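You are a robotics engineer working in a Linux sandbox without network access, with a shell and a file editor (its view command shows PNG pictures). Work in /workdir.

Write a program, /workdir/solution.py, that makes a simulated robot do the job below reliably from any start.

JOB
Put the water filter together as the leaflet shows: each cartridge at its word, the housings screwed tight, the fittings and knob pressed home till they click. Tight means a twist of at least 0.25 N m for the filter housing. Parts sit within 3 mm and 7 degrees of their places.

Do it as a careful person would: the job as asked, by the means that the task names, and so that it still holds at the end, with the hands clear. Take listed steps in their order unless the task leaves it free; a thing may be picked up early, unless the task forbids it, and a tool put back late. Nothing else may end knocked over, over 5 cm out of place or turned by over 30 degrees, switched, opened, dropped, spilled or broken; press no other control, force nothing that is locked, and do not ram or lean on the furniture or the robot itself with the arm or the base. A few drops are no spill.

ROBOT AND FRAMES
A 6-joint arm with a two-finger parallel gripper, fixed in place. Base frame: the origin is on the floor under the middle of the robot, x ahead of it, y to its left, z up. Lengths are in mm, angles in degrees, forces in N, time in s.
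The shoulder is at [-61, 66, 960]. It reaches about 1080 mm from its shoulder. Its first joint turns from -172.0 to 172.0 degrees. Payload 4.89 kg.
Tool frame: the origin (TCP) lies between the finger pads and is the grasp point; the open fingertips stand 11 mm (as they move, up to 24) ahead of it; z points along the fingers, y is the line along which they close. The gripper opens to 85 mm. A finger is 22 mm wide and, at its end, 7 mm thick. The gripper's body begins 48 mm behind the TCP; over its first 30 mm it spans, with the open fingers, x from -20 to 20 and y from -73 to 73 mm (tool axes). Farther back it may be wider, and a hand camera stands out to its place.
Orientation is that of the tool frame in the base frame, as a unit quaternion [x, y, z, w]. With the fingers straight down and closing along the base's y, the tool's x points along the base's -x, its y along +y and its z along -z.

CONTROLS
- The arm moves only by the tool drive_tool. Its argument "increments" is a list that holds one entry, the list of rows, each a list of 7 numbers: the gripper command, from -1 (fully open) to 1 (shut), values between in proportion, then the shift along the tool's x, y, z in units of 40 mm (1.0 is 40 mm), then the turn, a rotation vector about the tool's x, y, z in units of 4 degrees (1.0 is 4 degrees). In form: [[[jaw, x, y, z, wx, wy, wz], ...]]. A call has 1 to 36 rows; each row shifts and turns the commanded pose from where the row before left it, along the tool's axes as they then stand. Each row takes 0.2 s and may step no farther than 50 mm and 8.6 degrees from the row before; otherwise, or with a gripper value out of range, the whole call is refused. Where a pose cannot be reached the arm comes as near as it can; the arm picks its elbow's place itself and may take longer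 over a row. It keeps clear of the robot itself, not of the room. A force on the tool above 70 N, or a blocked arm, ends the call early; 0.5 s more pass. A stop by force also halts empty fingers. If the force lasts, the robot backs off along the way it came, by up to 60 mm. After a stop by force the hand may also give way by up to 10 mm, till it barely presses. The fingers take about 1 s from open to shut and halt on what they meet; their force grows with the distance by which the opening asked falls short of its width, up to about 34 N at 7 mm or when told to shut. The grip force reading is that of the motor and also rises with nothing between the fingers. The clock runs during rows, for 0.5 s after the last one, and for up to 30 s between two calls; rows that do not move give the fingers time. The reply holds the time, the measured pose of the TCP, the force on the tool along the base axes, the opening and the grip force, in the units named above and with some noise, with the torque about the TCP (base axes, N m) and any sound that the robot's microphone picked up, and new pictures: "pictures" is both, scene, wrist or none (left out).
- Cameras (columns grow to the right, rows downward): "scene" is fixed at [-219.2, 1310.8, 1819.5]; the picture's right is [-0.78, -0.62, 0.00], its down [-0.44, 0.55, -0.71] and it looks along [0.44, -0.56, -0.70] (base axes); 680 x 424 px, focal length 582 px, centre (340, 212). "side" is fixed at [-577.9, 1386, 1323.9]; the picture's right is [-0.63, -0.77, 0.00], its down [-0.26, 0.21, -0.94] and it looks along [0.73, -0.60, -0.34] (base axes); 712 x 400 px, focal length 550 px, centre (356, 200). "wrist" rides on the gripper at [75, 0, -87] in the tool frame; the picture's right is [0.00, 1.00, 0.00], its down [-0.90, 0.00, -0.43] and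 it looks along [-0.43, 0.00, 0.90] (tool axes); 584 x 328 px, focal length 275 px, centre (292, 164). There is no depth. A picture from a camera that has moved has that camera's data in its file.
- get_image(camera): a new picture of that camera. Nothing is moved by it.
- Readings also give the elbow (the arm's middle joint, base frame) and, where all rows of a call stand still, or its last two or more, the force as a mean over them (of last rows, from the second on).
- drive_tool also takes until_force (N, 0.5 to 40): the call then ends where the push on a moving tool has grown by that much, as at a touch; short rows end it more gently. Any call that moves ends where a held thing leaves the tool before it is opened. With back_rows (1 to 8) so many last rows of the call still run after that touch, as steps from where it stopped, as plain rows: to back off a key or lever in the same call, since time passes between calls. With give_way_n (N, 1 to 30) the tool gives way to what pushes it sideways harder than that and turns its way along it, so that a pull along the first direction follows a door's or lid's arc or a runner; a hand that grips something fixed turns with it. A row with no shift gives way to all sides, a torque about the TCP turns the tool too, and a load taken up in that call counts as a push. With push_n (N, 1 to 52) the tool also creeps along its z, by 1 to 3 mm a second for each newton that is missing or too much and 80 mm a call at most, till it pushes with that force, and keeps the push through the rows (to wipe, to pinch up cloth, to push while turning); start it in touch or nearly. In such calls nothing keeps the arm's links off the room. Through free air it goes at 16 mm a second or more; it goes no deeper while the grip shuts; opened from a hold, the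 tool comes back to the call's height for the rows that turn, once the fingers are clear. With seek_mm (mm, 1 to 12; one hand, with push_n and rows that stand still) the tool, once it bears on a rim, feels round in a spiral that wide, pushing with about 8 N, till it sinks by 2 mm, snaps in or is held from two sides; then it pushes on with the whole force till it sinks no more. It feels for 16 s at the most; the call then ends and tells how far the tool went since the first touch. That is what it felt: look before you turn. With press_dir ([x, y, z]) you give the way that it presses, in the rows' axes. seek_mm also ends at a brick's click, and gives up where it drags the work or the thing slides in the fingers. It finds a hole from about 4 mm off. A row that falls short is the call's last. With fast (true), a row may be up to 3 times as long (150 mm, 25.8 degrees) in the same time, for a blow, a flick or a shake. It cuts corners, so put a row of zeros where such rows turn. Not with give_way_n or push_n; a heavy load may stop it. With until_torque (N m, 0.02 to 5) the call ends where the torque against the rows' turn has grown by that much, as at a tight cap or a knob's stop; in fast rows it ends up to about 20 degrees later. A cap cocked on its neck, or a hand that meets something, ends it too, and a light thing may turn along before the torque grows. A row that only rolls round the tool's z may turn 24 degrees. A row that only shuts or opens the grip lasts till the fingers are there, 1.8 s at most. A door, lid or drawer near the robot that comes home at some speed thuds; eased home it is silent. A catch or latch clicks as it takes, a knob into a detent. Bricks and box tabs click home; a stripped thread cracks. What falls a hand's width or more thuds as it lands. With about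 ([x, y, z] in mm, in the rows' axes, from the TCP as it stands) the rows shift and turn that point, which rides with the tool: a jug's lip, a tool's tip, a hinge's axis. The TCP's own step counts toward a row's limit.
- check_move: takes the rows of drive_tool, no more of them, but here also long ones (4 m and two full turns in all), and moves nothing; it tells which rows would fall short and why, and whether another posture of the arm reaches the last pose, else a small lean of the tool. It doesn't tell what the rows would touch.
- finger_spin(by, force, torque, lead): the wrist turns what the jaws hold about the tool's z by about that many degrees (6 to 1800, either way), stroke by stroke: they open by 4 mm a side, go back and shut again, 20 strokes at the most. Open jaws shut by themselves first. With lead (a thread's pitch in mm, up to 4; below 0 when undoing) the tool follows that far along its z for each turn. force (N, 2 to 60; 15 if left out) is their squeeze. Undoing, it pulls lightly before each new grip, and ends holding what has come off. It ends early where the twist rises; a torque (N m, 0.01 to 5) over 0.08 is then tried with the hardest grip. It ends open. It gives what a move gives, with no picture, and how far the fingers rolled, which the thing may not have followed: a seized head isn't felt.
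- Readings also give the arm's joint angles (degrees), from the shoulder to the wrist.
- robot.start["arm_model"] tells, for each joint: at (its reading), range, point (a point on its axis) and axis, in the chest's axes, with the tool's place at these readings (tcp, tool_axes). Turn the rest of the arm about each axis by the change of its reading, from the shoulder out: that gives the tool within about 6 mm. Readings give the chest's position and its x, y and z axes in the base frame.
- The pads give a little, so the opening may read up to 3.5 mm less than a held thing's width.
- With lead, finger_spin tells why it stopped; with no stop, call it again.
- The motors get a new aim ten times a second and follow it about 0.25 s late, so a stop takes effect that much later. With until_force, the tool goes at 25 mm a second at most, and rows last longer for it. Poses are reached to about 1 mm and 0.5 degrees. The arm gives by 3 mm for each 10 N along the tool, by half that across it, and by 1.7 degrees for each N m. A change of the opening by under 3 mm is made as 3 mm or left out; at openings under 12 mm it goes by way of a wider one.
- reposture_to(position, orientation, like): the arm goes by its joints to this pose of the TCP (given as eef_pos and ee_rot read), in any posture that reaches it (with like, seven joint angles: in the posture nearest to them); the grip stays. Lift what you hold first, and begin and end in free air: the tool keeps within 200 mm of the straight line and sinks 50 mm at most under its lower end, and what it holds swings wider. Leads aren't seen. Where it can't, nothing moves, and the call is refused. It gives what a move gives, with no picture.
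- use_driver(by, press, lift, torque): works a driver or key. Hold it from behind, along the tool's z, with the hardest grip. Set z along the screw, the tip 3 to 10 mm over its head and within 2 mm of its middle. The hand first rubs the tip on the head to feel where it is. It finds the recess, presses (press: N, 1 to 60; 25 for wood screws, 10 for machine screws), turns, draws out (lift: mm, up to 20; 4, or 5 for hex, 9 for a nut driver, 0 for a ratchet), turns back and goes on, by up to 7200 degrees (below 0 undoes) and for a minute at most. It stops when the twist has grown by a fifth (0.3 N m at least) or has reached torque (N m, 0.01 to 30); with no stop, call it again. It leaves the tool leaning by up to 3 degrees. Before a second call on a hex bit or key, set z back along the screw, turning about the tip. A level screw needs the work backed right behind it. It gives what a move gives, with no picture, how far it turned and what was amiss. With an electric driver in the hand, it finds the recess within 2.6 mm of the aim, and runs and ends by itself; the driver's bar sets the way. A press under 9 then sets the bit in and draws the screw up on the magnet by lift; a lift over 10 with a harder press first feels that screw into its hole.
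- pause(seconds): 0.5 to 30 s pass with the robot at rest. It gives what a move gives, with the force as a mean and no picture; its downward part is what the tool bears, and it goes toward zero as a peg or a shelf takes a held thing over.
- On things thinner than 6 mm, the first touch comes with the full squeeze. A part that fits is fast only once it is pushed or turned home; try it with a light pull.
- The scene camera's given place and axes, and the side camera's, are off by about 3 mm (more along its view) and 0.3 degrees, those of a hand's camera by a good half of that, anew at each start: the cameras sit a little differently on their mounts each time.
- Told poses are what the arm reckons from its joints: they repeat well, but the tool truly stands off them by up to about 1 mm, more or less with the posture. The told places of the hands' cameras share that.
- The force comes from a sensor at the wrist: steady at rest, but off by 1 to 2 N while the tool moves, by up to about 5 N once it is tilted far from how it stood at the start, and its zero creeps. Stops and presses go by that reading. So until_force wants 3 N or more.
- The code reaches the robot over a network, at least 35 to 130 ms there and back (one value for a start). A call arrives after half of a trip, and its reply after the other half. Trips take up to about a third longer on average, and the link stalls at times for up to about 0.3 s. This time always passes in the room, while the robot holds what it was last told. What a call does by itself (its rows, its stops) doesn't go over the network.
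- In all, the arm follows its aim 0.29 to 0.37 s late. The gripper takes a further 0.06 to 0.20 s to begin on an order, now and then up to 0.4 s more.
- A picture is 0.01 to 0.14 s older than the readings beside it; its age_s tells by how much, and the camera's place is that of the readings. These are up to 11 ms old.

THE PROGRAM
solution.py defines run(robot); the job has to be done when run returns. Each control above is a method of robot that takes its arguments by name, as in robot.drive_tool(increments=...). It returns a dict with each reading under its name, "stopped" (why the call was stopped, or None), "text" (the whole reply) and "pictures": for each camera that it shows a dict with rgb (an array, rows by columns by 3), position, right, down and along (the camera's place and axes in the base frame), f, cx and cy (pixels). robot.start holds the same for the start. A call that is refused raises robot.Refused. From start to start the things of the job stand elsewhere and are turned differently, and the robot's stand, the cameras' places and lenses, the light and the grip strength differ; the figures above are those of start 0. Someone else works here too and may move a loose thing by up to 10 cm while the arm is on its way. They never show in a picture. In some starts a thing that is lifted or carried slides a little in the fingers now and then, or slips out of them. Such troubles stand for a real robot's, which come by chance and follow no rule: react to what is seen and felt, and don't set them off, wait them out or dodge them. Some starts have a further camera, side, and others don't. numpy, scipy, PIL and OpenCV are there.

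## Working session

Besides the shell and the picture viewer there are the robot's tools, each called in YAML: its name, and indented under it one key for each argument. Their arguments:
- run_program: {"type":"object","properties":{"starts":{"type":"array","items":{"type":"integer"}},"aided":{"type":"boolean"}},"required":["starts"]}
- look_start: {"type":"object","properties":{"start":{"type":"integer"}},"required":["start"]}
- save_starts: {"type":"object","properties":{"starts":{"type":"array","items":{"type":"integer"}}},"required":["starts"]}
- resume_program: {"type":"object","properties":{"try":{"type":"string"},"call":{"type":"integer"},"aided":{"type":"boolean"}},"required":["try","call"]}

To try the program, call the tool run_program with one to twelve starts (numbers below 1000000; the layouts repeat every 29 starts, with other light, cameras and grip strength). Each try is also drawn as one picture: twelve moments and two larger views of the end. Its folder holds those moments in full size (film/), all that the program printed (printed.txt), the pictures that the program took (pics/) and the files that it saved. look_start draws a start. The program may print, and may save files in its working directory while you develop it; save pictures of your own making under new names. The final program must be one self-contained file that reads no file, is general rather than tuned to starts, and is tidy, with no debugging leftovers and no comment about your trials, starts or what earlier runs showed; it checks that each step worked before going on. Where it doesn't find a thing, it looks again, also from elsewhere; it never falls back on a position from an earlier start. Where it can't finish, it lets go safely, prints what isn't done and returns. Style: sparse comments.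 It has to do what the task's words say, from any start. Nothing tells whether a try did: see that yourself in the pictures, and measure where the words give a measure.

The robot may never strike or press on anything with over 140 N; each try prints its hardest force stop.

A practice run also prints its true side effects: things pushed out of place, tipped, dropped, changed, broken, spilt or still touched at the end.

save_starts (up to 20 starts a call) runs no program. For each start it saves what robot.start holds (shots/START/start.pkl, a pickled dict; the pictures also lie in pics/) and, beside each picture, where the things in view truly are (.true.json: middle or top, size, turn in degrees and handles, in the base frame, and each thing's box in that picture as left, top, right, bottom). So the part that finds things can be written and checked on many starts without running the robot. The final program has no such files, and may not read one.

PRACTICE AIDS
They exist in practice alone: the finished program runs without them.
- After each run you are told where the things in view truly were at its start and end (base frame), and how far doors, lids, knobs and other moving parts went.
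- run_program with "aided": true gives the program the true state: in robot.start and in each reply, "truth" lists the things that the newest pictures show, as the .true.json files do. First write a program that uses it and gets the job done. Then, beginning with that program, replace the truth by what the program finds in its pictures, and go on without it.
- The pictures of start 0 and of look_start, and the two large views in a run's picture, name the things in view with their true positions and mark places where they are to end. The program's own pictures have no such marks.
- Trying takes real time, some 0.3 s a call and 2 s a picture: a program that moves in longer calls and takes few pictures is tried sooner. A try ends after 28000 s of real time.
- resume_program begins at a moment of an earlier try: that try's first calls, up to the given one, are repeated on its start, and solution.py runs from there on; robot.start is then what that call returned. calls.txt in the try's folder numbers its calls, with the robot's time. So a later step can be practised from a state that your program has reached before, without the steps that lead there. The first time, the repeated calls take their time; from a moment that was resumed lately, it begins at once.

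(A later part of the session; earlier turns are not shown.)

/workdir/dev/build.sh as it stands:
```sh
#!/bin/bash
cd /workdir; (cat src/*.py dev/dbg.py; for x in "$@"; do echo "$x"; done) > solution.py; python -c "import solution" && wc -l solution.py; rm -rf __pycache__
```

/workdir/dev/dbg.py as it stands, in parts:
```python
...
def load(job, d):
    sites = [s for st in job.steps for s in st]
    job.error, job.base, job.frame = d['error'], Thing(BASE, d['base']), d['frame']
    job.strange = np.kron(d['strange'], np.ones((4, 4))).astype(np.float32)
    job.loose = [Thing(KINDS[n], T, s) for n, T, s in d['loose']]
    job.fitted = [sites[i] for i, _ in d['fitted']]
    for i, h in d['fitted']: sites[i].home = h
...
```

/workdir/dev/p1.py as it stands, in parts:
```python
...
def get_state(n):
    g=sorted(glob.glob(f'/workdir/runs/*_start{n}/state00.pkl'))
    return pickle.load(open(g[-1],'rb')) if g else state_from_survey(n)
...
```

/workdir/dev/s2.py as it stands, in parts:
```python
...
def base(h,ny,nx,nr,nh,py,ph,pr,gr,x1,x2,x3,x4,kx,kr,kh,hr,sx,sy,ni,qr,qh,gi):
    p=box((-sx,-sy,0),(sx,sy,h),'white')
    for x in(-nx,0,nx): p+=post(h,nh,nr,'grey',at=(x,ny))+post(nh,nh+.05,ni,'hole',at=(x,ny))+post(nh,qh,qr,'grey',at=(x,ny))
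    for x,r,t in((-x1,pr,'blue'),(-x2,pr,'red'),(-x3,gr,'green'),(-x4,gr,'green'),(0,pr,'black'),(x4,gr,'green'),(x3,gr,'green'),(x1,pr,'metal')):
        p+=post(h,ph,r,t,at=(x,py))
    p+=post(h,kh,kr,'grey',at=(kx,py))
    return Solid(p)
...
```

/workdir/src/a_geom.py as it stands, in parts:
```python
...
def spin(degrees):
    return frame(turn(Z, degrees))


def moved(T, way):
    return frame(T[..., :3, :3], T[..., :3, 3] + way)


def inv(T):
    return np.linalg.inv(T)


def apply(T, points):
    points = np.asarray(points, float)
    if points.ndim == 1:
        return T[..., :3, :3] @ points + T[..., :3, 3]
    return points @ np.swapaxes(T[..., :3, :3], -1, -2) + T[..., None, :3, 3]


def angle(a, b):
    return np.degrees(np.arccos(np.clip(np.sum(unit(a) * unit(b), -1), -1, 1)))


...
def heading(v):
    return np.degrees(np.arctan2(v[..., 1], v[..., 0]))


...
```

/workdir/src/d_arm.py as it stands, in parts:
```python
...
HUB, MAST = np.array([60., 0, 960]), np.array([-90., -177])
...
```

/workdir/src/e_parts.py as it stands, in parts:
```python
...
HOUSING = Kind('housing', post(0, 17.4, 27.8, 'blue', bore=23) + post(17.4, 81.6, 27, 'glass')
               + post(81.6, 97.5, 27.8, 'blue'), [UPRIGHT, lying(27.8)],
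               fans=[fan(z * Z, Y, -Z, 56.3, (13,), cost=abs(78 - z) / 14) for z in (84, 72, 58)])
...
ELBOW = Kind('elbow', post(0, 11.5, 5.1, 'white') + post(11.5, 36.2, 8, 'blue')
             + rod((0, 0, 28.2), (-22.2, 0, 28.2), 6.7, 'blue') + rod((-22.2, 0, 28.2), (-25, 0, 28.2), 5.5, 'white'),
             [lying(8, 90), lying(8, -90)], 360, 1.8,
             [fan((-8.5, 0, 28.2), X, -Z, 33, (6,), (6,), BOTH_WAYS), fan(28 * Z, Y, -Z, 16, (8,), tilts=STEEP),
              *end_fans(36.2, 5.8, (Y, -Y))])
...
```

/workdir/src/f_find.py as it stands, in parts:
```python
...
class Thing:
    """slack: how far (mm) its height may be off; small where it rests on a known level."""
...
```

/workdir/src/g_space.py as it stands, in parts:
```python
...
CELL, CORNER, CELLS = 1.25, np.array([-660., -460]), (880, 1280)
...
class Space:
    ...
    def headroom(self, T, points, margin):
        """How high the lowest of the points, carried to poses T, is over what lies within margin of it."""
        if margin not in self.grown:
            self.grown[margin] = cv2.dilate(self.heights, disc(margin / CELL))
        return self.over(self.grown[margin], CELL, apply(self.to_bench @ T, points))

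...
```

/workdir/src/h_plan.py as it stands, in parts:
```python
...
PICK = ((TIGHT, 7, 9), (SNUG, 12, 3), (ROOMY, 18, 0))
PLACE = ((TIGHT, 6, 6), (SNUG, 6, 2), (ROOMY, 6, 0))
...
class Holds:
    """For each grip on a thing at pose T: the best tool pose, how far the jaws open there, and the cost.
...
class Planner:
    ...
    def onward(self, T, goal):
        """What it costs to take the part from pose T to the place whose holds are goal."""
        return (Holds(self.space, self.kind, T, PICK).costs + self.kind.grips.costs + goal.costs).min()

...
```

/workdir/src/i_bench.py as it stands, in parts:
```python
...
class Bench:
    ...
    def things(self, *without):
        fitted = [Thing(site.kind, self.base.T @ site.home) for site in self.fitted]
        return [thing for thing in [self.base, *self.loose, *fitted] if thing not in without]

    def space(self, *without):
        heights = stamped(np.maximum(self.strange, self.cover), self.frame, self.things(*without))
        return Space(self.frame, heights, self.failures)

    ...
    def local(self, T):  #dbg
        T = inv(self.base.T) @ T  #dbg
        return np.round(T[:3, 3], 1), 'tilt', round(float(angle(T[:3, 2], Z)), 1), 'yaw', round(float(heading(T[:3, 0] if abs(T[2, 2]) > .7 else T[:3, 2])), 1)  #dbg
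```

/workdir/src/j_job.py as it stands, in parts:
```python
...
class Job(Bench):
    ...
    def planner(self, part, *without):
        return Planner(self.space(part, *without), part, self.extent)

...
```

View /workdir/start0/pics/000_scene.png

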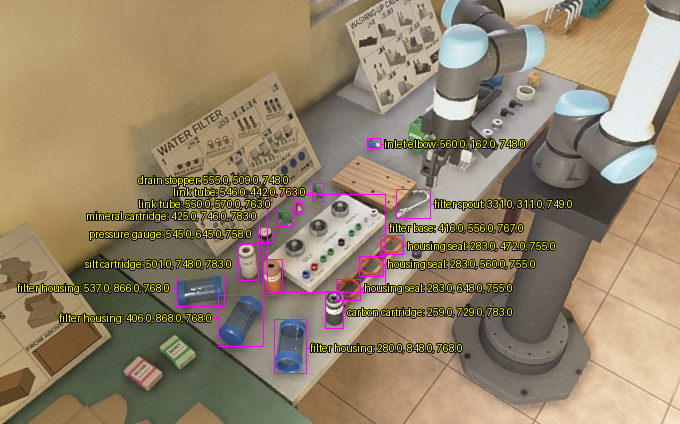

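```bash
cd /workdir/dev && time python p1.py "[60,63,66]" v; time python p2.py
```

```text
60 2 seal(12,0/0,w6) seal(12,0/0,w6) seal(12,0/0,w6) silt(1,0/0,w37) carb(1,0/0,w37) mine(1,14/15,w37) hous(2,29/30,w56) hous(5,30/60,w56) hous(2,14/15,w56)NOPATH link(2,0/0,w42) link>table(7,14/15,w11) link(3,0/0,w42) stop>table(27,9/9,w16) stop>table(23,0/0,w16) stop>table(23,0/0,w16) stop>table(23,0/0,w16) stop>table(23,0/0,w16) stop>table(23,0/0,w16) stop>table(23,0/0,w16) stop>table(23,0/0,w16) stop>table(23,0/0,w16) stop>table(23,0/0,w16) stop>table(23,0/0,w16) stop>table(23,0/0,w16) LOOP gaug(2,0/0,w33) knob(4,15/15,w26) spou>table(19,4/4,w9,4s) spou(11,49/45,w9) press spout inf 27s
63 5 seal(12,0/0,w6) seal(12,0/0,w6) seal(12,0/0,w6) silt(1,14/14,w37) carb(1,0/0,w37) mine(1,0/0,w37) hous>table(7,14/14,w56) hous(5,20/69,w56) hous>table(11,33/59,w56) hous(2,0/0,w56) hous(5,20/69,w56) link(2,0/0,w42) link(15,45/44,w42) stop>table(17,29/30,w16) stop(11,52/37,w16) FAIL elbow
66 8 seal(12,0/0,w6) seal(12,0/0,w6) seal(12,0/0,w6) silt(1,15/15,w37) carb(1,0/0,w37) mine(1,0/0,w37) hous>table(11,21/15,w56) hous(5,20/70,w56) hous>table(5,38/52,w56) hous(2,0/0,w56) hous(4,29/60,w56) link(10,29/30,w42) link(3,15/15,w42) stop>table(15,0/0,w16) stop(12,51/38,w16) FAIL elbow
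housing
   (38, 'dn') -165:O/O/O -150:O/O/O -135:O/O/O -120:O/O/O -105:O/O/O -90:O/o/k -75:O/k/k -60:O/k/k -45:O/k/kb -30:O/O/kb -15:O/o/b 0:o/o/b 15:o/o/b 30:O/O/kb 45:O/k/kb 60:O/k/k 75:O/k/k 90:O/o/k 105:O/O/O 150:O/O/O 165:O/O/O 180:O/O/O
   (38, 'up') -135:O/O/O -120:O/O/O -105:O/O/O -90:O/o/k -75:O/k/k -45:O/k/kb -30:O/O/kb -15:O/O/b 0:O/O/b 15:O/O/b 30:O/O/kb 45:O/k/kb 60:O/k/k 75:O/k/k 90:O/o/k 105:O/O/O 120:O/O/O 135:r/O/O 150:O/O/O 165:O/O/O
   (45, 'dn') -165:O/O/O -150:O/O/O -135:O/O/O -120:O/O/O -105:O/O/O -90:O/O/k -75:o/k/k -60:o/k/k -45:o/k/kb -30:O/k/kb -15:o/o/kb 0:o/b/kb 15:o/o/kb 30:O/k/kb 45:o/k/kb 60:o/k/k 75:o/k/k 90:O/O/k 165:O/O/O 180:O/O/O
   (45, 'up') -120:O/O/O -105:O/O/O -90:O/O/k -75:o/k/k -45:o/k/kb -30:O/k/kb -15:O/b/kb 0:O/b/kb 15:O/b/kb 30:O/k/kb 45:o/k/kb 60:o/k/k 75:o/k/k 90:O/O/k 165:O/O/O
   (52, 'dn') -165:O/O/O -150:O/O/O -135:O/O/O -120:O/O/O -105:O/O/O -90:O/o/k -30:O/kb/kb -15:o/kb/kb 15:o/kb/kb 30:O/kb/kb 180:O/O/O
   (52, 'up') -120:O/O/O -105:O/O/O -90:O/o/k -30:o/kb/kb 30:o/kb/kb
   (60, 'dn') -165:O/O/O -150:O/O/O -135:O/O/O -120:O/O/O -105:O/O/O -90:O/O/k
   (60, 'up') -120:O/O/O -105:O/O/O -90:O/O/k
   (70, 'dn') -165:O/O/O -150:O/O/O -105:O/O/O -90:O/O/O
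   (70, 'up') -105:O/O/O -90:O/O/O
stopper
   (38, 'dn') -165:O/O -150:O/O -135:O/p -120:O/p -105:O/o -90:O/O -75:o/p 165:k/o 180:O/O
   (38, 'up') -120:O/p -105:O/o -90:O/O -75:o/p 165:k/o 180:O/O
   (45, 'dn') -165:o/O -150:O/O -135:o/p -120:o/p -105:o/o -90:O/O -75:o/o 165:o/O 180:o/O
   (45, 'up') -120:o/p -105:o/o -90:O/O -75:o/o 165:o/O
   (52, 'dn') -165:o/O -150:o/O -135:o/p -120:O/p -105:o/o -90:o/O -75:p/o 165:o/O 180:o/O
   (52, 'up') -120:O/p -105:o/o -90:o/O -75:p/o 165:o/O
   (60, 'dn') -165:o/O -150:o/O -135:o/o -120:o/p -105:o/o -90:o/o 180:o/O
   (60, 'up') -120:o/pr -105:o/o -90:o/O
   (70, 'dn') 
   (70, 'up') -105:o/o -90:o/o -75:o/o
elbow
   (38, 'dn') -90:o/O 90:kb/kb
   (38, 'up') -90:o/O 90:kb/kb
   (45, 'dn') -90:o/O 90:kb/kb
   (45, 'up') -90:o/O 90:kb/kb
   (52, 'dn') -90:o/O 90:kb/kb
   (52, 'up') -90:o/O 90:kb/kb
   (60, 'dn') -90:p/o 90:kbr/kbr
   (60, 'up') -90:p/o 90:kbr/kbr
   (70, 'dn') -90:p/o 90:pkbr/kbr
   (70, 'up') -90:p/o 90:pkbr/kbr
spout
   (38, 'dn') -180:k/k/k/k/k/k/k/k/O/O -179:O -1:O 0:O/O/O/O/O/O/O/O/O/O
   (38, 'up') -180:kr/kr/kr/kr/kr/kr/kr/kr/r/r -179:r -1:O 0:O/O/O/O/O/O/O/O/O/O
   (45, 'dn') -180:kb/k/k/k/k/k/k/O/O -179:O -90:O -1:O 0:O/O/O/O/O/O/O/O/O
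   (45, 'up') -90:O -1:O 0:O/O/O/O/O/O/O/O/O 90:O
   (52, 'dn') -180:kb/kb/k/k/k/k/o/k -179:O -1:O 0:O/O/O/O/O/O/O/O
   (52, 'up') -180:kr/kr/kr/kr/kr/kr/r/kr -179:r -1:O 0:O/O/O/O/O/O/O/O
   (60, 'dn') -180:kb/kb/kb/kb/k/k/k/k -179:O -1:O 0:O/O/O/O/O/O/O/O
   (60, 'up') -180:kr/kr/kr/kr/kr/kr/kr/kr -179:r -1:O 0:O/O/O/O/O/O/O/O
   (70, 'dn') -180:kb/kb/kb/kb/kb/kb/k/O 0:b/b/b/b/b/o/O/r
   (70, 'up') -180:kbr/kr/kr/kr/kr/kr/kr/r 0:b/b/b/b/b/o/O/r
spout
   (45, 'dn') -180:pkb 0:p
   (45, 'up') -180:pkbr 0:p
   (52, 'dn') -180:pkb 0:p
   (52, 'up') -180:pkbr 0:p
   (60, 'dn') -180:pkb 0:pb
   (60, 'up') -180:pkbr 0:p
real	1m2.090s
user	1m1.204s
sys	0m1.440s

real	0m2.877s
user	0m3.081s
sys	0m0.124s
```

```bash
cd /workdir/dev && cat > p3.py <<'EOF'
from p1 import *
def setup(n,upto):
    d=get_state(n);job=Job(Dummy);load(job,d);job.extent=[Thing(t.kind,t.T) for t in job.things()]
    sites=[s for st in job.steps for s in st];job.fitted=[sites[i] for i in upto]
    for s in job.fitted:
        job.loose.remove([t for t in job.loose if t.kind is s.kind][0])
        if s.kind is HOUSING: s.home=moved(s.home,-6*Z)
    return job,sites
def show(job,kind,T,tiers,part=None,grips=None):
    h=Holds(job.space(part),kind,T,tiers,grips);g=grips or kind.grips
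    L=inv(job.base.T)@h.poses
    for i in np.flatnonzero(np.isfinite(h.costs)):
        print('   g%d w%.0f'%(i,g.widths[i]),'gc %.1f'%g.costs[i],'cost %.1f'%h.costs[i],'tilt %.0f az %.0f close %.0f'%(angle(h.poses[i][:3,2],-Z),heading(-L[i][:3,2]),heading(L[i][:3,1])))
    return h
if __name__=='__main__':
  for upto,i in ((range(12),12),(range(11),12),(range(11),11),(list(range(11))+[12],11)):
    job,sites=setup(63,upto);s=sites[i];print(s.kind.name,list(upto)[-2:])
    show(job,s.kind,moved(job.base.T@s.home,s.drop*Z),PLACE)
EOF
python p3.py
```

```text
elbow [10, 11]
   g0 w33 gc 2.3 cost 2.8 tilt 0 az -44 close 0
   g1 w33 gc 2.3 cost 2.0 tilt 0 az -44 close -180
   g2 w33 gc 2.3 cost 2.9 tilt 15 az -90 close 0
   g3 w33 gc 2.3 cost 2.1 tilt 15 az -90 close -180
   g4 w33 gc 2.3 cost 3.2 tilt 30 az -90 close 0
   g5 w33 gc 2.3 cost 3.2 tilt 30 az -90 close 0
   g6 w33 gc 2.3 cost 2.5 tilt 30 az -90 close -180
   g7 w33 gc 2.3 cost 2.5 tilt 30 az -90 close -180
   g8 w33 gc 2.3 cost 7.5 tilt 38 az -90 close 0
   g9 w33 gc 2.3 cost 3.5 tilt 38 az -90 close 0
   g10 w33 gc 2.3 cost 6.8 tilt 38 az -90 close -180
   g11 w33 gc 2.3 cost 2.8 tilt 38 az -90 close -180
   g12 w33 gc 2.3 cost 7.9 tilt 45 az -90 close 0
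   g13 w33 gc 2.3 cost 3.9 tilt 45 az -90 close 0
   g14 w33 gc 2.3 cost 7.1 tilt 45 az -90 close -180
   g15 w33 gc 2.3 cost 3.1 tilt 45 az -90 close -180
   g16 w33 gc 2.3 cost 8.4 tilt 52 az -90 close 0
   g17 w33 gc 2.3 cost 4.4 tilt 52 az -90 close 0
   g18 w33 gc 2.3 cost 7.5 tilt 52 az -90 close -180
   g19 w33 gc 2.3 cost 3.6 tilt 52 az -90 close -180
   g21 w33 gc 2.3 cost 9.1 tilt 60 az -90 close 0
   g23 w33 gc 2.3 cost 8.2 tilt 60 az -90 close -180
   g52 w33 gc 2.3 cost 7.0 tilt 15 az 90 close 0
   g53 w33 gc 2.3 cost 6.1 tilt 15 az 90 close -180
   g102 w16 gc 1.8 cost 6.5 tilt 0 az -44 close 90
   g103 w16 gc 1.8 cost 6.0 tilt 0 az -44 close -90
   g106 w16 gc 1.8 cost 0.7 tilt 15 az -180 close 90
   g107 w16 gc 1.8 cost 0.1 tilt 15 az -180 close -90
   g110 w16 gc 1.8 cost 1.2 tilt 30 az -180 close 90
   g111 w16 gc 1.8 cost 0.5 tilt 30 az -180 close -90
   g114 w16 gc 1.8 cost 2.0 tilt 45 az -180 close 90
   g115 w16 gc 1.8 cost 1.1 tilt 45 az -180 close -90
elbow [9, 10]
   g0 w33 gc 2.3 cost 0.8 tilt 0 az -44 close 0
   g1 w33 gc 2.3 cost 0.0 tilt 0 az -44 close -180
   g2 w33 gc 2.3 cost 0.9 tilt 15 az -90 close 0
   g3 w33 gc 2.3 cost 0.1 tilt 15 az -90 close -180
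   g4 w33 gc 2.3 cost 1.2 tilt 30 az -90 close 0
   g5 w33 gc 2.3 cost 1.2 tilt 30 az -90 close 0
   g6 w33 gc 2.3 cost 0.5 tilt 30 az -90 close -180
   g7 w33 gc 2.3 cost 0.5 tilt 30 az -90 close -180
   g8 w33 gc 2.3 cost 1.5 tilt 38 az -90 close 0
   g9 w33 gc 2.3 cost 1.5 tilt 38 az -90 close 0
   g10 w33 gc 2.3 cost 0.8 tilt 38 az -90 close -180
   g11 w33 gc 2.3 cost 0.8 tilt 38 az -90 close -180
   g12 w33 gc 2.3 cost 1.9 tilt 45 az -90 close 0
   g13 w33 gc 2.3 cost 1.9 tilt 45 az -90 close 0
   g14 w33 gc 2.3 cost 1.1 tilt 45 az -90 close -180
   g15 w33 gc 2.3 cost 1.1 tilt 45 az -90 close -180
   g16 w33 gc 2.3 cost 2.4 tilt 52 az -90 close 0
   g17 w33 gc 2.3 cost 2.4 tilt 52 az -90 close 0
   g18 w33 gc 2.3 cost 1.5 tilt 52 az -90 close -180
   g19 w33 gc 2.3 cost 1.6 tilt 52 az -90 close -180
   g20 w33 gc 2.3 cost 3.1 tilt 60 az -90 close 0
   g21 w33 gc 2.3 cost 3.1 tilt 60 az -90 close 0
   g22 w33 gc 2.3 cost 2.1 tilt 60 az -90 close -180
   g23 w33 gc 2.3 cost 2.2 tilt 60 az -90 close -180
   g52 w33 gc 2.3 cost 7.0 tilt 15 az 90 close 0
   g53 w33 gc 2.3 cost 6.1 tilt 15 az 90 close -180
   g102 w16 gc 1.8 cost 6.5 tilt 0 az -44 close 90
   g103 w16 gc 1.8 cost 6.0 tilt 0 az -44 close -90
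   g106 w16 gc 1.8 cost 0.7 tilt 15 az -180 close 90
   g107 w16 gc 1.8 cost 0.1 tilt 15 az -180 close -90
   g110 w16 gc 1.8 cost 1.2 tilt 30 az -180 close 90
   g111 w16 gc 1.8 cost 0.5 tilt 30 az -180 close -90
   g114 w16 gc 1.8 cost 2.0 tilt 45 az -180 close 90
   g115 w16 gc 1.8 cost 1.1 tilt 45 az -180 close -90
stopper [9, 10]
   g0 w16 gc 2.3 cost 2.0 tilt 0 az -44 close 180
   g1 w16 gc 2.3 cost 2.0 tilt 0 az -44 close 180
   g2 w16 gc 2.3 cost 0.2 tilt 15 az -150 close -60
   g3 w16 gc 2.3 cost 0.3 tilt 15 az -150 close 120
   g4 w16 gc 2.3 cost 0.5 tilt 30 az -165 close -75
   g5 w16 gc 2.4 cost 2.5 tilt 30 az 180 close -90
   g6 w16 gc 2.3 cost 0.7 tilt 30 az -135 close 135
   g7 w16 gc 2.4 cost 2.8 tilt 30 az -150 close 120
   g9 w16 gc 2.4 cost 6.8 tilt 38 az 165 close -105
   g11 w16 gc 2.4 cost 6.8 tilt 38 az -90 close 180
   g13 w16 gc 2.4 cost 7.4 tilt 45 az 165 close -105
   g15 w16 gc 2.4 cost 8.0 tilt 45 az 180 close 90
stopper [10, 12]
   g0 w16 gc 2.3 cost 6.1 tilt 0 az -44 close 135
   g1 w16 gc 2.3 cost 6.1 tilt 0 az -44 close 135
   g2 w16 gc 2.3 cost 2.2 tilt 15 az -165 close -75
   g3 w16 gc 2.3 cost 2.3 tilt 15 az -150 close 120
   g4 w16 gc 2.3 cost 2.5 tilt 30 az 180 close -90
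   g6 w16 gc 2.3 cost 3.2 tilt 30 az 180 close 90
```

```bash
cd /workdir/dev && cat > p4.py <<'EOF'
from p3 import *
n=int(sys.argv[1])
job,sites=setup(n,range(12));s=sites[12]
part=[t for t in job.loose if t.kind is ELBOW][0]
print(job.local(part.T),(inv(job.base.T)@part.T)[:3,:3])
print('picks');show(job,ELBOW,part.T,PICK,part)
pl=job.planner(part);target=job.base.T@s.home
goal=Holds(pl.space,ELBOW,moved(target,3*Z),PLACE)
for a in range(45,360,45):
    T=target@spin(a)
    print(a,pl.space.headroom(T,ELBOW.points[ELBOW.points[:,2]>17],4),pl.onward(T,goal))
    show(job,ELBOW,moved(T,3*Z),PLACE,part) if a in (90,135) else 0
EOF
python p4.py 63
```

```text
(array([311.7,  11.5,   8. ]), 'tilt', 90.0, 'yaw', 97.1) [[-0.99 -0.   -0.12]
 [-0.12  0.    0.99]
 [-0.    1.   -0.  ]]
picks
45 7.160101470947268 7.588592190779808
90 7.160101470947268 7.382630686488415
   g0 w33 gc 2.3 cost 2.5 tilt 0 az -44 close 90
   g1 w33 gc 2.3 cost 2.0 tilt 0 az -44 close -90
   g52 w33 gc 2.3 cost 0.7 tilt 15 az 180 close 90
   g53 w33 gc 2.3 cost 0.1 tilt 15 az 180 close -90
   g54 w33 gc 2.3 cost 1.2 tilt 30 az 180 close 90
   g55 w33 gc 2.3 cost 1.2 tilt 30 az 180 close 90
   g56 w33 gc 2.3 cost 0.5 tilt 30 az 180 close -90
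   g57 w33 gc 2.3 cost 0.5 tilt 30 az 180 close -90
   g58 w33 gc 2.3 cost 1.6 tilt 38 az 180 close 90
   g59 w33 gc 2.3 cost 1.6 tilt 38 az 180 close 90
   g60 w33 gc 2.3 cost 0.8 tilt 38 az 180 close -90
   g61 w33 gc 2.3 cost 0.8 tilt 38 az 180 close -90
   g62 w33 gc 2.3 cost 2.0 tilt 45 az 180 close 90
   g63 w33 gc 2.3 cost 2.0 tilt 45 az 180 close 90
   g64 w33 gc 2.3 cost 1.1 tilt 45 az 180 close -90
   g65 w33 gc 2.3 cost 1.1 tilt 45 az 180 close -90
   g102 w16 gc 1.8 cost 2.0 tilt 0 az -44 close 180
   g103 w16 gc 1.8 cost 2.8 tilt 0 az -44 close -0
   g104 w16 gc 1.8 cost 6.1 tilt 15 az 90 close 180
   g105 w16 gc 1.8 cost 7.0 tilt 15 az 90 close -0
   g106 w16 gc 1.8 cost 6.1 tilt 15 az -90 close 180
   g107 w16 gc 1.8 cost 6.9 tilt 15 az -90 close -0
   g110 w16 gc 1.8 cost 6.5 tilt 30 az -90 close 180
   g111 w16 gc 1.8 cost 7.2 tilt 30 az -90 close -0
135 7.160101470947268 6.42650758372401
   g0 w33 gc 2.3 cost 2.1 tilt 0 az -44 close 135
   g1 w33 gc 2.3 cost 2.2 tilt 0 az -44 close -45
   g2 w33 gc 2.3 cost 6.2 tilt 15 az 45 close 135
   g52 w33 gc 2.3 cost 0.2 tilt 15 az -135 close 135
   g53 w33 gc 2.3 cost 0.3 tilt 15 az -135 close -45
   g54 w33 gc 2.3 cost 0.7 tilt 30 az -135 close 135
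   g55 w33 gc 2.3 cost 0.7 tilt 30 az -135 close 135
   g56 w33 gc 2.3 cost 0.7 tilt 30 az -135 close -45
   g57 w33 gc 2.3 cost 0.6 tilt 30 az -135 close -45
   g58 w33 gc 2.3 cost 1.1 tilt 38 az -135 close 135
   g59 w33 gc 2.3 cost 1.1 tilt 38 az -135 close 135
   g62 w33 gc 2.3 cost 1.6 tilt 45 az -135 close 135
   g63 w33 gc 2.3 cost 1.6 tilt 45 az -135 close 135
   g66 w33 gc 2.3 cost 2.3 tilt 52 az -135 close 135
   g67 w33 gc 2.3 cost 2.3 tilt 52 az -135 close 135
   g70 w33 gc 2.3 cost 3.3 tilt 60 az -135 close 135
   g71 w33 gc 2.3 cost 3.3 tilt 60 az -135 close 135
   g106 w16 gc 1.8 cost 2.1 tilt 15 az -45 close -135
   g110 w16 gc 1.8 cost 0.5 tilt 30 az -45 close -135
   g114 w16 gc 1.8 cost 3.0 tilt 45 az -45 close -135
180 -4.999900817871094 17.321838561502833
225 7.160101470947268 10.885961886263956
270 7.160101470947268 5.183380310527232
315 7.160101470947268 5.490683094506302
```

```bash
cd /workdir/dev && cat > p5.py <<'EOF'
from p3 import *
def heightmap(n,job=None):
    job=job or setup(n,[])[0];H=job.space().heights
    im=cv2.applyColorMap(np.clip(np.sqrt(H)*18,0,255).astype(np.uint8),cv2.COLORMAP_TURBO)
    def px(p): return tuple(((apply(inv(job.frame),p)[:2]-CORNER)/CELL).astype(int))
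    cv2.circle(im,px(HUB),8,(255,255,255),-1)
    im=im[120:640,150:1000][::-1].copy();cv2.putText(im,f'{n} L{n%29}',(5,20),0,.7,(255,255,255),2)
    h=apply(inv(job.frame),HUB);cv2.putText(im,'hub %.0f %.0f'%tuple(h[:2]),(5,45),0,.6,(255,255,255),1)
    return im
if __name__=='__main__':
    ims=[heightmap(n) for n in eval(sys.argv[1])]
    if len(ims)%2: ims.append(ims[0]*0)
    cv2.imwrite('/tmp/hm.png',np.vstack([np.hstack(ims[i:i+2]) for i in range(0,len(ims),2)]))
EOF
rm -f /tmp/hm.png; python p5.py "[60,63,66,29]"
```

```text
(no output)
```

View /tmp/hm.png

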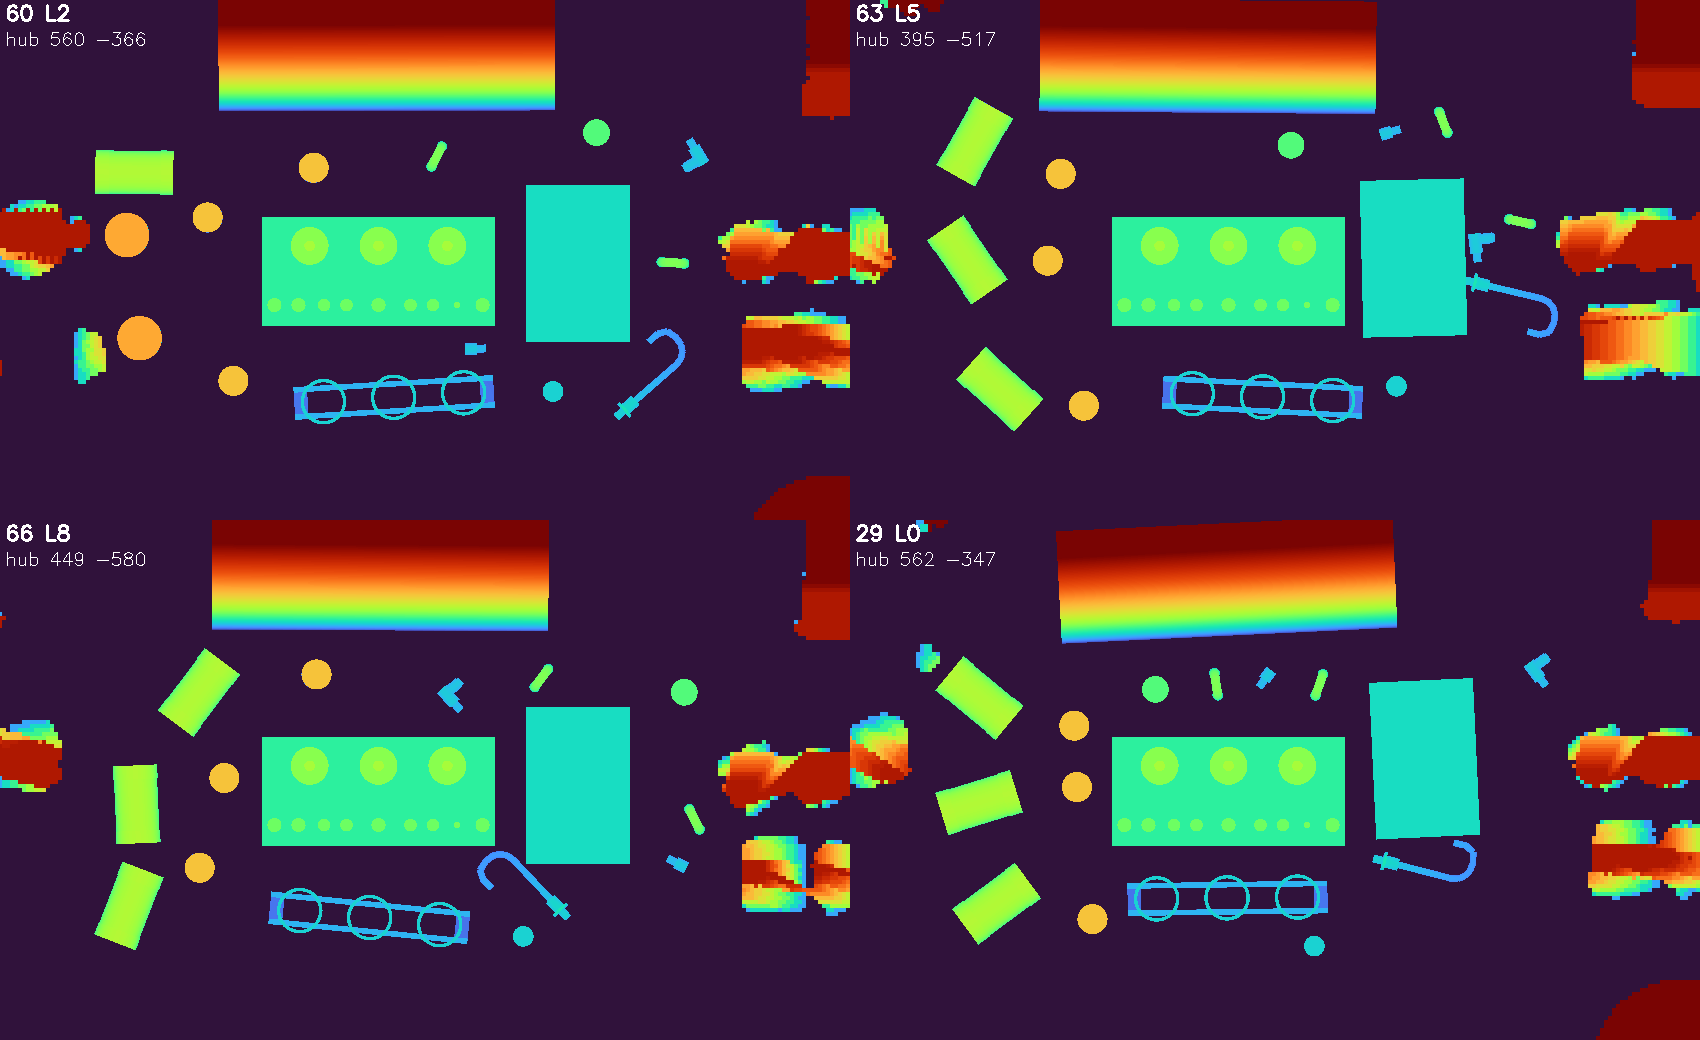

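```bash
cd /workdir && dev/build.sh "STOP_AFTER_SURVEY=True"
```

```text
2091 solution.py
```

run_program:
  starts: [61,68,69,71,73,75,76,77,80,81,82,84]

```text
start 61: the program ran to its end; ended at 78 s after 15 calls; force stops 0; side effects: none; picture: runs/020_start61/film.png
truly, at the start (base frame, mm): filter base middle [469.0, -458.0, 767.0], turned -179.0 degrees; housing seal middle [565.0, -318.0, 755.0], turned 175.0 degrees; silt cartridge middle [545.0, -589.0, 783.0], turned -106.0 degrees; housing seal middle [478.0, -311.0, 755.0], turned 175.0 degrees; carbon cartridge middle [659.0, -353.0, 783.0], turned -69.0 degrees; housing seal middle [390.0, -304.0, 755.0], turned 175.0 degrees; mineral cartridge middle [669.0, -437.0, 783.0], turned 9.0 degrees; link tube middle [104.0, -305.0, 763.0], turned -150.0 degrees; link tube middle [81.0, -410.0, 763.0], turned 119.0 degrees; filter housing middle [762.0, -355.0, 768.0], turned -170.0 degrees; filter housing middle [775.0, -476.0, 768.0], turned -109.0 degrees; filter housing middle [754.0, -672.0, 768.0], turned 141.0 degrees; inlet elbow middle [218.0, -373.0, 748.0], turned 29.0 degrees; drain stopper middle [427.0, -618.0, 748.0], turned -35.0 degrees; pressure gauge middle [297.0, -335.0, 758.0], turned -38.0 degrees; filter spout middle [84.0, -534.0, 749.0], turned 52.0 degrees
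truly, at the end (base frame, mm): filter base middle [469.0, -458.0, 767.0], turned -179.0 degrees; housing seal middle [565.0, -318.0, 755.0], turned 175.0 degrees; silt cartridge middle [545.0, -589.0, 783.0], turned -106.0 degrees; housing seal middle [478.0, -311.0, 755.0], turned 175.0 degrees; carbon cartridge middle [659.0, -353.0, 783.0], turned -69.0 degrees; housing seal middle [390.0, -304.0, 755.0], turned 175.0 degrees; mineral cartridge middle [669.0, -437.0, 783.0], turned 9.0 degrees; link tube middle [104.0, -305.0, 763.0], turned -150.0 degrees; link tube middle [81.0, -410.0, 763.0], turned 119.0 degrees; filter housing middle [762.0, -355.0, 768.0], turned -170.0 degrees; filter housing middle [775.0, -476.0, 768.0], turned -109.0 degrees; filter housing middle [754.0, -672.0, 768.0], turned 141.0 degrees; inlet elbow middle [218.0, -373.0, 748.0], turned 29.0 degrees; drain stopper middle [427.0, -618.0, 748.0], turned -35.0 degrees; pressure gauge middle [297.0, -335.0, 758.0], turned -38.0 degrees; filter spout middle [84.0, -534.0, 749.0], turned 52.0 degrees
Not done: seal, seal, seal, silt cartridge, carbon cartridge, mineral cartridge, housing, housing, housing, link, link, stopper, elbow, gauge, knob, spout

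start 68: the simulator could not run this start; take another

start 69: the program ran to its end; ended at 32 s after 13 calls; force stops 0; side effects: none; picture: runs/020_start69/film.png
truly, at the start (base frame, mm): filter base middle [419.0, -520.0, 767.0], turned -175.0 degrees; housing seal middle [480.0, -387.0, 755.0], turned 177.0 degrees; silt cartridge middle [503.0, -660.0, 783.0], turned -104.0 degrees; housing seal middle [392.0, -382.0, 755.0], turned 177.0 degrees; carbon cartridge middle [577.0, -355.0, 783.0], turned 158.0 degrees; housing seal middle [304.0, -377.0, 755.0], turned 177.0 degrees; mineral cartridge middle [654.0, -517.0, 783.0], turned -179.0 degrees; link tube middle [363.0, -647.0, 763.0], turned 66.0 degrees; link tube middle [268.0, -688.0, 763.0], turned -108.0 degrees; filter housing middle [696.0, -448.0, 768.0], turned -5.0 degrees; filter housing middle [637.0, -607.0, 768.0], turned 81.0 degrees; filter housing middle [682.0, -702.0, 768.0], turned -140.0 degrees; inlet elbow middle [124.0, -782.0, 748.0], turned 157.0 degrees; drain stopper middle [311.0, -670.0, 748.0], turned -104.0 degrees; pressure gauge middle [411.0, -655.0, 758.0], turned 1.0 degrees; filter spout middle [152.0, -647.0, 749.0], turned -50.0 degrees
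truly, at the end (base frame, mm): filter base middle [419.0, -520.0, 767.0], turned -175.0 degrees; housing seal middle [480.0, -387.0, 755.0], turned 177.0 degrees; silt cartridge middle [503.0, -660.0, 783.0], turned -104.0 degrees; housing seal middle [392.0, -382.0, 755.0], turned 177.0 degrees; carbon cartridge middle [577.0, -355.0, 783.0], turned 158.0 degrees; housing seal middle [304.0, -377.0, 755.0], turned 177.0 degrees; mineral cartridge middle [654.0, -517.0, 783.0], turned -179.0 degrees; link tube middle [363.0, -647.0, 763.0], turned 66.0 degrees; link tube middle [268.0, -688.0, 763.0], turned -108.0 degrees; filter housing middle [696.0, -448.0, 768.0], turned -5.0 degrees; filter housing middle [637.0, -607.0, 768.0], turned 81.0 degrees; filter housing middle [682.0, -702.0, 768.0], turned -140.0 degrees; inlet elbow middle [124.0, -782.0, 748.0], turned 157.0 degrees; drain stopper middle [311.0, -670.0, 748.0], turned -104.0 degrees; pressure gauge middle [411.0, -655.0, 758.0], turned 1.0 degrees; filter spout middle [152.0, -647.0, 749.0], turned -50.0 degrees
Not done: seal, seal, seal, silt cartridge, carbon cartridge, mineral cartridge, housing, housing, housing, link, link, stopper, elbow, gauge, knob, spout

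start 71: the program ran to its end; ended at 31 s after 13 calls; force stops 0; side effects: none; picture: runs/020_start71/film.png
truly, at the start (base frame, mm): filter base middle [554.0, -552.0, 767.0], turned -178.0 degrees; housing seal middle [643.0, -429.0, 755.0], turned -180.0 degrees; silt cartridge middle [579.0, -692.0, 783.0], turned -83.0 degrees; housing seal middle [555.0, -430.0, 755.0], turned -180.0 degrees; carbon cartridge middle [748.0, -429.0, 783.0], turned 2.0 degrees; housing seal middle [467.0, -430.0, 755.0], turned -180.0 degrees; mineral cartridge middle [752.0, -539.0, 783.0], turned 100.0 degrees; link tube middle [339.0, -739.0, 763.0], turned -30.0 degrees; link tube middle [311.0, -399.0, 763.0], turned -49.0 degrees; filter housing middle [855.0, -479.0, 768.0], turned -164.0 degrees; filter housing middle [855.0, -576.0, 789.0], turned 157.0 degrees; filter housing middle [793.0, -692.0, 768.0], turned -138.0 degrees; inlet elbow middle [193.0, -596.0, 748.0], turned 132.0 degrees; drain stopper middle [250.0, -781.0, 748.0], turned 63.0 degrees; pressure gauge middle [412.0, -739.0, 758.0], turned 157.0 degrees; filter spout middle [192.0, -484.0, 749.0], turned 13.0 degrees
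truly, at the end (base frame, mm): filter base middle [554.0, -552.0, 767.0], turned -178.0 degrees; housing seal middle [643.0, -429.0, 755.0], turned -180.0 degrees; silt cartridge middle [579.0, -692.0, 783.0], turned -83.0 degrees; housing seal middle [555.0, -430.0, 755.0], turned -180.0 degrees; carbon cartridge middle [748.0, -429.0, 783.0], turned 2.0 degrees; housing seal middle [467.0, -430.0, 755.0], turned -180.0 degrees; mineral cartridge middle [752.0, -539.0, 783.0], turned 100.0 degrees; link tube middle [339.0, -739.0, 763.0], turned -30.0 degrees; link tube middle [311.0, -399.0, 763.0], turned -49.0 degrees; filter housing middle [855.0, -479.0, 768.0], turned -164.0 degrees; filter housing middle [855.0, -576.0, 789.0], turned 157.0 degrees; filter housing middle [793.0, -692.0, 768.0], turned -138.0 degrees; inlet elbow middle [193.0, -596.0, 748.0], turned 132.0 degrees; pressure gauge middle [412.0, -739.0, 758.0], turned 157.0 degrees; filter spout middle [192.0, -484.0, 749.0], turned 13.0 degrees; flow knob middle [202.0, -417.0, 749.0], turned -84.0 degrees
Not done: seal, seal, seal, silt cartridge, carbon cartridge, mineral cartridge, housing, housing, housing, link, link, stopper, elbow, gauge, knob, spout

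start 73: the program ran to its end; ended at 64 s after 13 calls; force stops 0; side effects: none; picture: runs/020_start73/film.png
truly, at the start (base frame, mm): filter base middle [478.0, 453.0, 767.0], turned -93.0 degrees; housing seal middle [328.0, 559.0, 755.0], turned -97.0 degrees; silt cartridge middle [622.0, 589.0, 783.0], turned -149.0 degrees; housing seal middle [318.0, 472.0, 755.0], turned -97.0 degrees; carbon cartridge middle [399.0, 698.0, 783.0], turned 167.0 degrees; housing seal middle [307.0, 385.0, 755.0], turned -97.0 degrees; mineral cartridge middle [562.0, 676.0, 783.0], turned -127.0 degrees; link tube middle [605.0, 433.0, 763.0], turned 52.0 degrees; link tube middle [714.0, 107.0, 763.0], turned -73.0 degrees; filter housing middle [391.0, 775.0, 768.0], turned -10.0 degrees; filter housing middle [475.0, 747.0, 789.0], turned -90.0 degrees; filter housing middle [680.0, 755.0, 768.0], turned -29.0 degrees; inlet elbow middle [415.0, 45.0, 748.0], turned 147.0 degrees; drain stopper middle [472.0, 108.0, 748.0], turned 169.0 degrees; pressure gauge middle [299.0, 295.0, 758.0], turned 83.0 degrees; filter spout middle [645.0, 242.0, 749.0], turned -141.0 degrees
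truly, at the end (base frame, mm): filter base middle [478.0, 453.0, 767.0], turned -93.0 degrees; housing seal middle [328.0, 559.0, 755.0], turned -97.0 degrees; silt cartridge middle [622.0, 589.0, 783.0], turned -149.0 degrees; housing seal middle [318.0, 472.0, 755.0], turned -97.0 degrees; carbon cartridge middle [399.0, 698.0, 783.0], turned 167.0 degrees; housing seal middle [307.0, 385.0, 755.0], turned -97.0 degrees; mineral cartridge middle [562.0, 676.0, 783.0], turned -127.0 degrees; link tube middle [605.0, 433.0, 763.0], turned 52.0 degrees; link tube middle [714.0, 107.0, 763.0], turned -73.0 degrees; filter housing middle [391.0, 775.0, 768.0], turned -10.0 degrees; filter housing middle [475.0, 747.0, 789.0], turned -90.0 degrees; filter housing middle [680.0, 755.0, 768.0], turned -29.0 degrees; inlet elbow middle [415.0, 45.0, 748.0], turned 147.0 degrees; drain stopper middle [472.0, 108.0, 748.0], turned 169.0 degrees; pressure gauge middle [299.0, 295.0, 758.0], turned 83.0 degrees; filter spout middle [645.0, 242.0, 749.0], turned -141.0 degrees
Not done: seal, seal, seal, silt cartridge, carbon cartridge, mineral cartridge, housing, housing, housing, link, link, stopper, elbow, gauge, knob, spout

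start 75: the simulator could not run this start; take another

start 76: the simulator could not run this start; take another

start 77: the simulator could not run this start; take another

start 80: the simulator could not run this start; take another

start 81: the program ran to its end; ended at 33 s after 13 calls; force stops 0; side effects: none; picture: runs/020_start81/film.png
truly, at the start (base frame, mm): filter base middle [410.0, -527.0, 767.0], turned -180.0 degrees; housing seal middle [503.0, -387.0, 755.0], turned -177.0 degrees; silt cartridge middle [682.0, -694.0, 783.0], turned -171.0 degrees; housing seal middle [415.0, -391.0, 755.0], turned -177.0 degrees; carbon cartridge middle [620.0, -397.0, 783.0], turned -31.0 degrees; housing seal middle [327.0, -395.0, 755.0], turned -177.0 degrees; mineral cartridge middle [582.0, -658.0, 783.0], turned 158.0 degrees; link tube middle [388.0, -664.0, 763.0], turned -115.0 degrees; link tube middle [50.0, -583.0, 763.0], turned -39.0 degrees; filter housing middle [719.0, -408.0, 768.0], turned 109.0 degrees; filter housing middle [674.0, -527.0, 768.0], turned 167.0 degrees; filter housing middle [681.0, -618.0, 789.0], turned 178.0 degrees; inlet elbow middle [283.0, -665.0, 748.0], turned -106.0 degrees; drain stopper middle [180.0, -694.0, 748.0], turned 83.0 degrees; pressure gauge middle [254.0, -351.0, 758.0], turned 166.0 degrees; filter spout middle [123.0, -363.0, 749.0], turned 139.0 degrees
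truly, at the end (base frame, mm): filter base middle [410.0, -527.0, 767.0], turned -180.0 degrees; housing seal middle [503.0, -387.0, 755.0], turned -177.0 degrees; silt cartridge middle [682.0, -694.0, 783.0], turned -171.0 degrees; housing seal middle [415.0, -391.0, 755.0], turned -177.0 degrees; carbon cartridge middle [620.0, -397.0, 783.0], turned -31.0 degrees; housing seal middle [327.0, -395.0, 755.0], turned -177.0 degrees; mineral cartridge middle [582.0, -658.0, 783.0], turned 158.0 degrees; link tube middle [388.0, -664.0, 763.0], turned -115.0 degrees; link tube middle [50.0, -583.0, 763.0], turned -39.0 degrees; filter housing middle [719.0, -408.0, 768.0], turned 109.0 degrees; filter housing middle [674.0, -527.0, 768.0], turned 167.0 degrees; filter housing middle [681.0, -618.0, 789.0], turned 178.0 degrees; inlet elbow middle [283.0, -665.0, 748.0], turned -106.0 degrees; drain stopper middle [180.0, -694.0, 748.0], turned 83.0 degrees; pressure gauge middle [254.0, -351.0, 758.0], turned 166.0 degrees; filter spout middle [123.0, -363.0, 749.0], turned 139.0 degrees
Not done: seal, seal, seal, silt cartridge, carbon cartridge, mineral cartridge, housing, housing, housing, link, link, stopper, elbow, gauge, knob, spout

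start 82: the simulator could not run this start; take another

start 84: the simulator could not run this start; take another
```

```bash
cd /workdir; ls shots | sort -n | tr '\n' ' '; echo; for s in 61 69 71 73 81; do echo == $s; grep -v '^view' runs/020_start$s/log.txt; grep '^view' runs/020_start$s/log.txt | awk '{printf "%s ", $NF}'; echo; tail -3 runs/020_start$s/calls.txt | cut -c1-200; done; ls runs/020_start68 2>&1 | head
```

```text
0 1 2 3 4 5 6 7 8 9 10 11 12 13 14 15 16 17 18 19 20 21 22 23 24 25 26 27 28 29 30 31 32 33 34 35 36 37 38 39 
== 61
survey [('leaf', 1.0), ('bloc', 0.61), ('rack', 0.41), ('hous', 0.57), ('hous', 0.62), ('hous', 0.52), ('mine', 0.45), ('carb', 0.59), ('silt', 0.76), ('seal', 0.71), ('seal', 0.71), ('seal', 0.71), ('link', 0.75), ('link', 0.66), ('elbo', 0.68), ('stop', 0.81), ('gaug', 0.55), ('knob', 0.82), ('spou', 0.61)]
admit mineral cartridge 0.47 True (array([-200.4,  -19.6,   -0. ]), 'tilt', 0.1, 'yaw', 15.4)
checkpoint 0 74.2
0.0 4.7 6.6 8.5 10.3 12.0 14.0 15.8 17.6 19.0 22.0 33.7 40.5 72.3 74.2 
13 72.3 s drive_tool
14 74.2 s drive_tool
15 78.2 s drive_tool
== 69
survey [('leaf', 1.0), ('bloc', 0.7), ('rack', 0.46), ('hous', 0.64), ('hous', 0.61), ('hous', 0.59), ('mine', 0.58), ('carb', 0.68), ('silt', 0.78), ('seal', 0.82), ('seal', 0.81), ('seal', 0.76), ('link', 0.79), ('link', 0.7), ('elbo', 0.72), ('stop', 0.86), ('gaug', 0.6), ('knob', 0.86), ('spou', 0.53)]
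checkpoint 0 30.2
0.0 4.0 5.8 7.5 9.5 11.2 13.2 15.3 17.1 18.9 20.8 25.0 30.2 
11 25.0 s drive_tool
12 30.2 s drive_tool
13 31.6 s drive_tool
== 71
survey [('leaf', 1.0), ('bloc', 0.69), ('rack', 0.5), ('hous', 0.73), ('hous', 0.69), ('hous', 0.6), ('mine', 0.53), ('carb', 0.62), ('silt', 0.75), ('seal', 0.79), ('seal', 0.79), ('seal', 0.77), ('link', 0.76), ('link', 0.62), ('elbo', 0.75), ('stop', 0.81), ('gaug', 0.65), ('knob', 0.89), ('spou', 0.56)]
checkpoint 0 29.7
0.0 4.4 6.4 8.1 9.9 11.8 13.8 15.5 17.6 19.2 20.9 24.6 29.7 
11 24.6 s drive_tool
12 29.7 s drive_tool
13 31.0 s drive_tool
== 73
survey [('leaf', 1.0), ('bloc', 0.74), ('rack', 0.48), ('hous', 0.73), ('hous', 0.6), ('hous', 0.6), ('mine', 0.66), ('carb', 0.76), ('silt', 0.81), ('seal', 0.8), ('seal', 0.82), ('seal', 0.78), ('link', 0.76), ('link', 0.74), ('elbo', 0.83), ('stop', 0.84), ('gaug', 0.5), ('knob', 0.85), ('spou', 0.6)]
checkpoint 0 32.9
0.0 4.5 7.0 8.8 10.9 12.5 14.6 16.4 18.2 19.7 22.2 25.8 32.9 
11 25.8 s drive_tool
12 32.9 s drive_tool
13 64.2 s drive_tool
== 81
survey [('leaf', 1.0), ('bloc', 0.73), ('rack', 0.52), ('hous', 0.74), ('hous', 0.67), ('hous', 0.61), ('mine', 0.63), ('carb', 0.65), ('silt', 0.81), ('seal', 0.84), ('seal', 0.85), ('seal', 0.82), ('link', 0.82), ('link', 0.73), ('elbo', 0.82), ('stop', 0.79), ('gaug', 0.55), ('knob', 0.86), ('spou', 0.62)]
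checkpoint 0 31.9
0.0 5.5 7.7 10.3 12.1 13.8 15.8 17.6 19.3 21.0 22.8 26.6 31.9 
11 26.6 s drive_tool
12 31.9 s drive_tool
13 33.2 s drive_tool
log.txt
pics
printed.txt
solution.py
```

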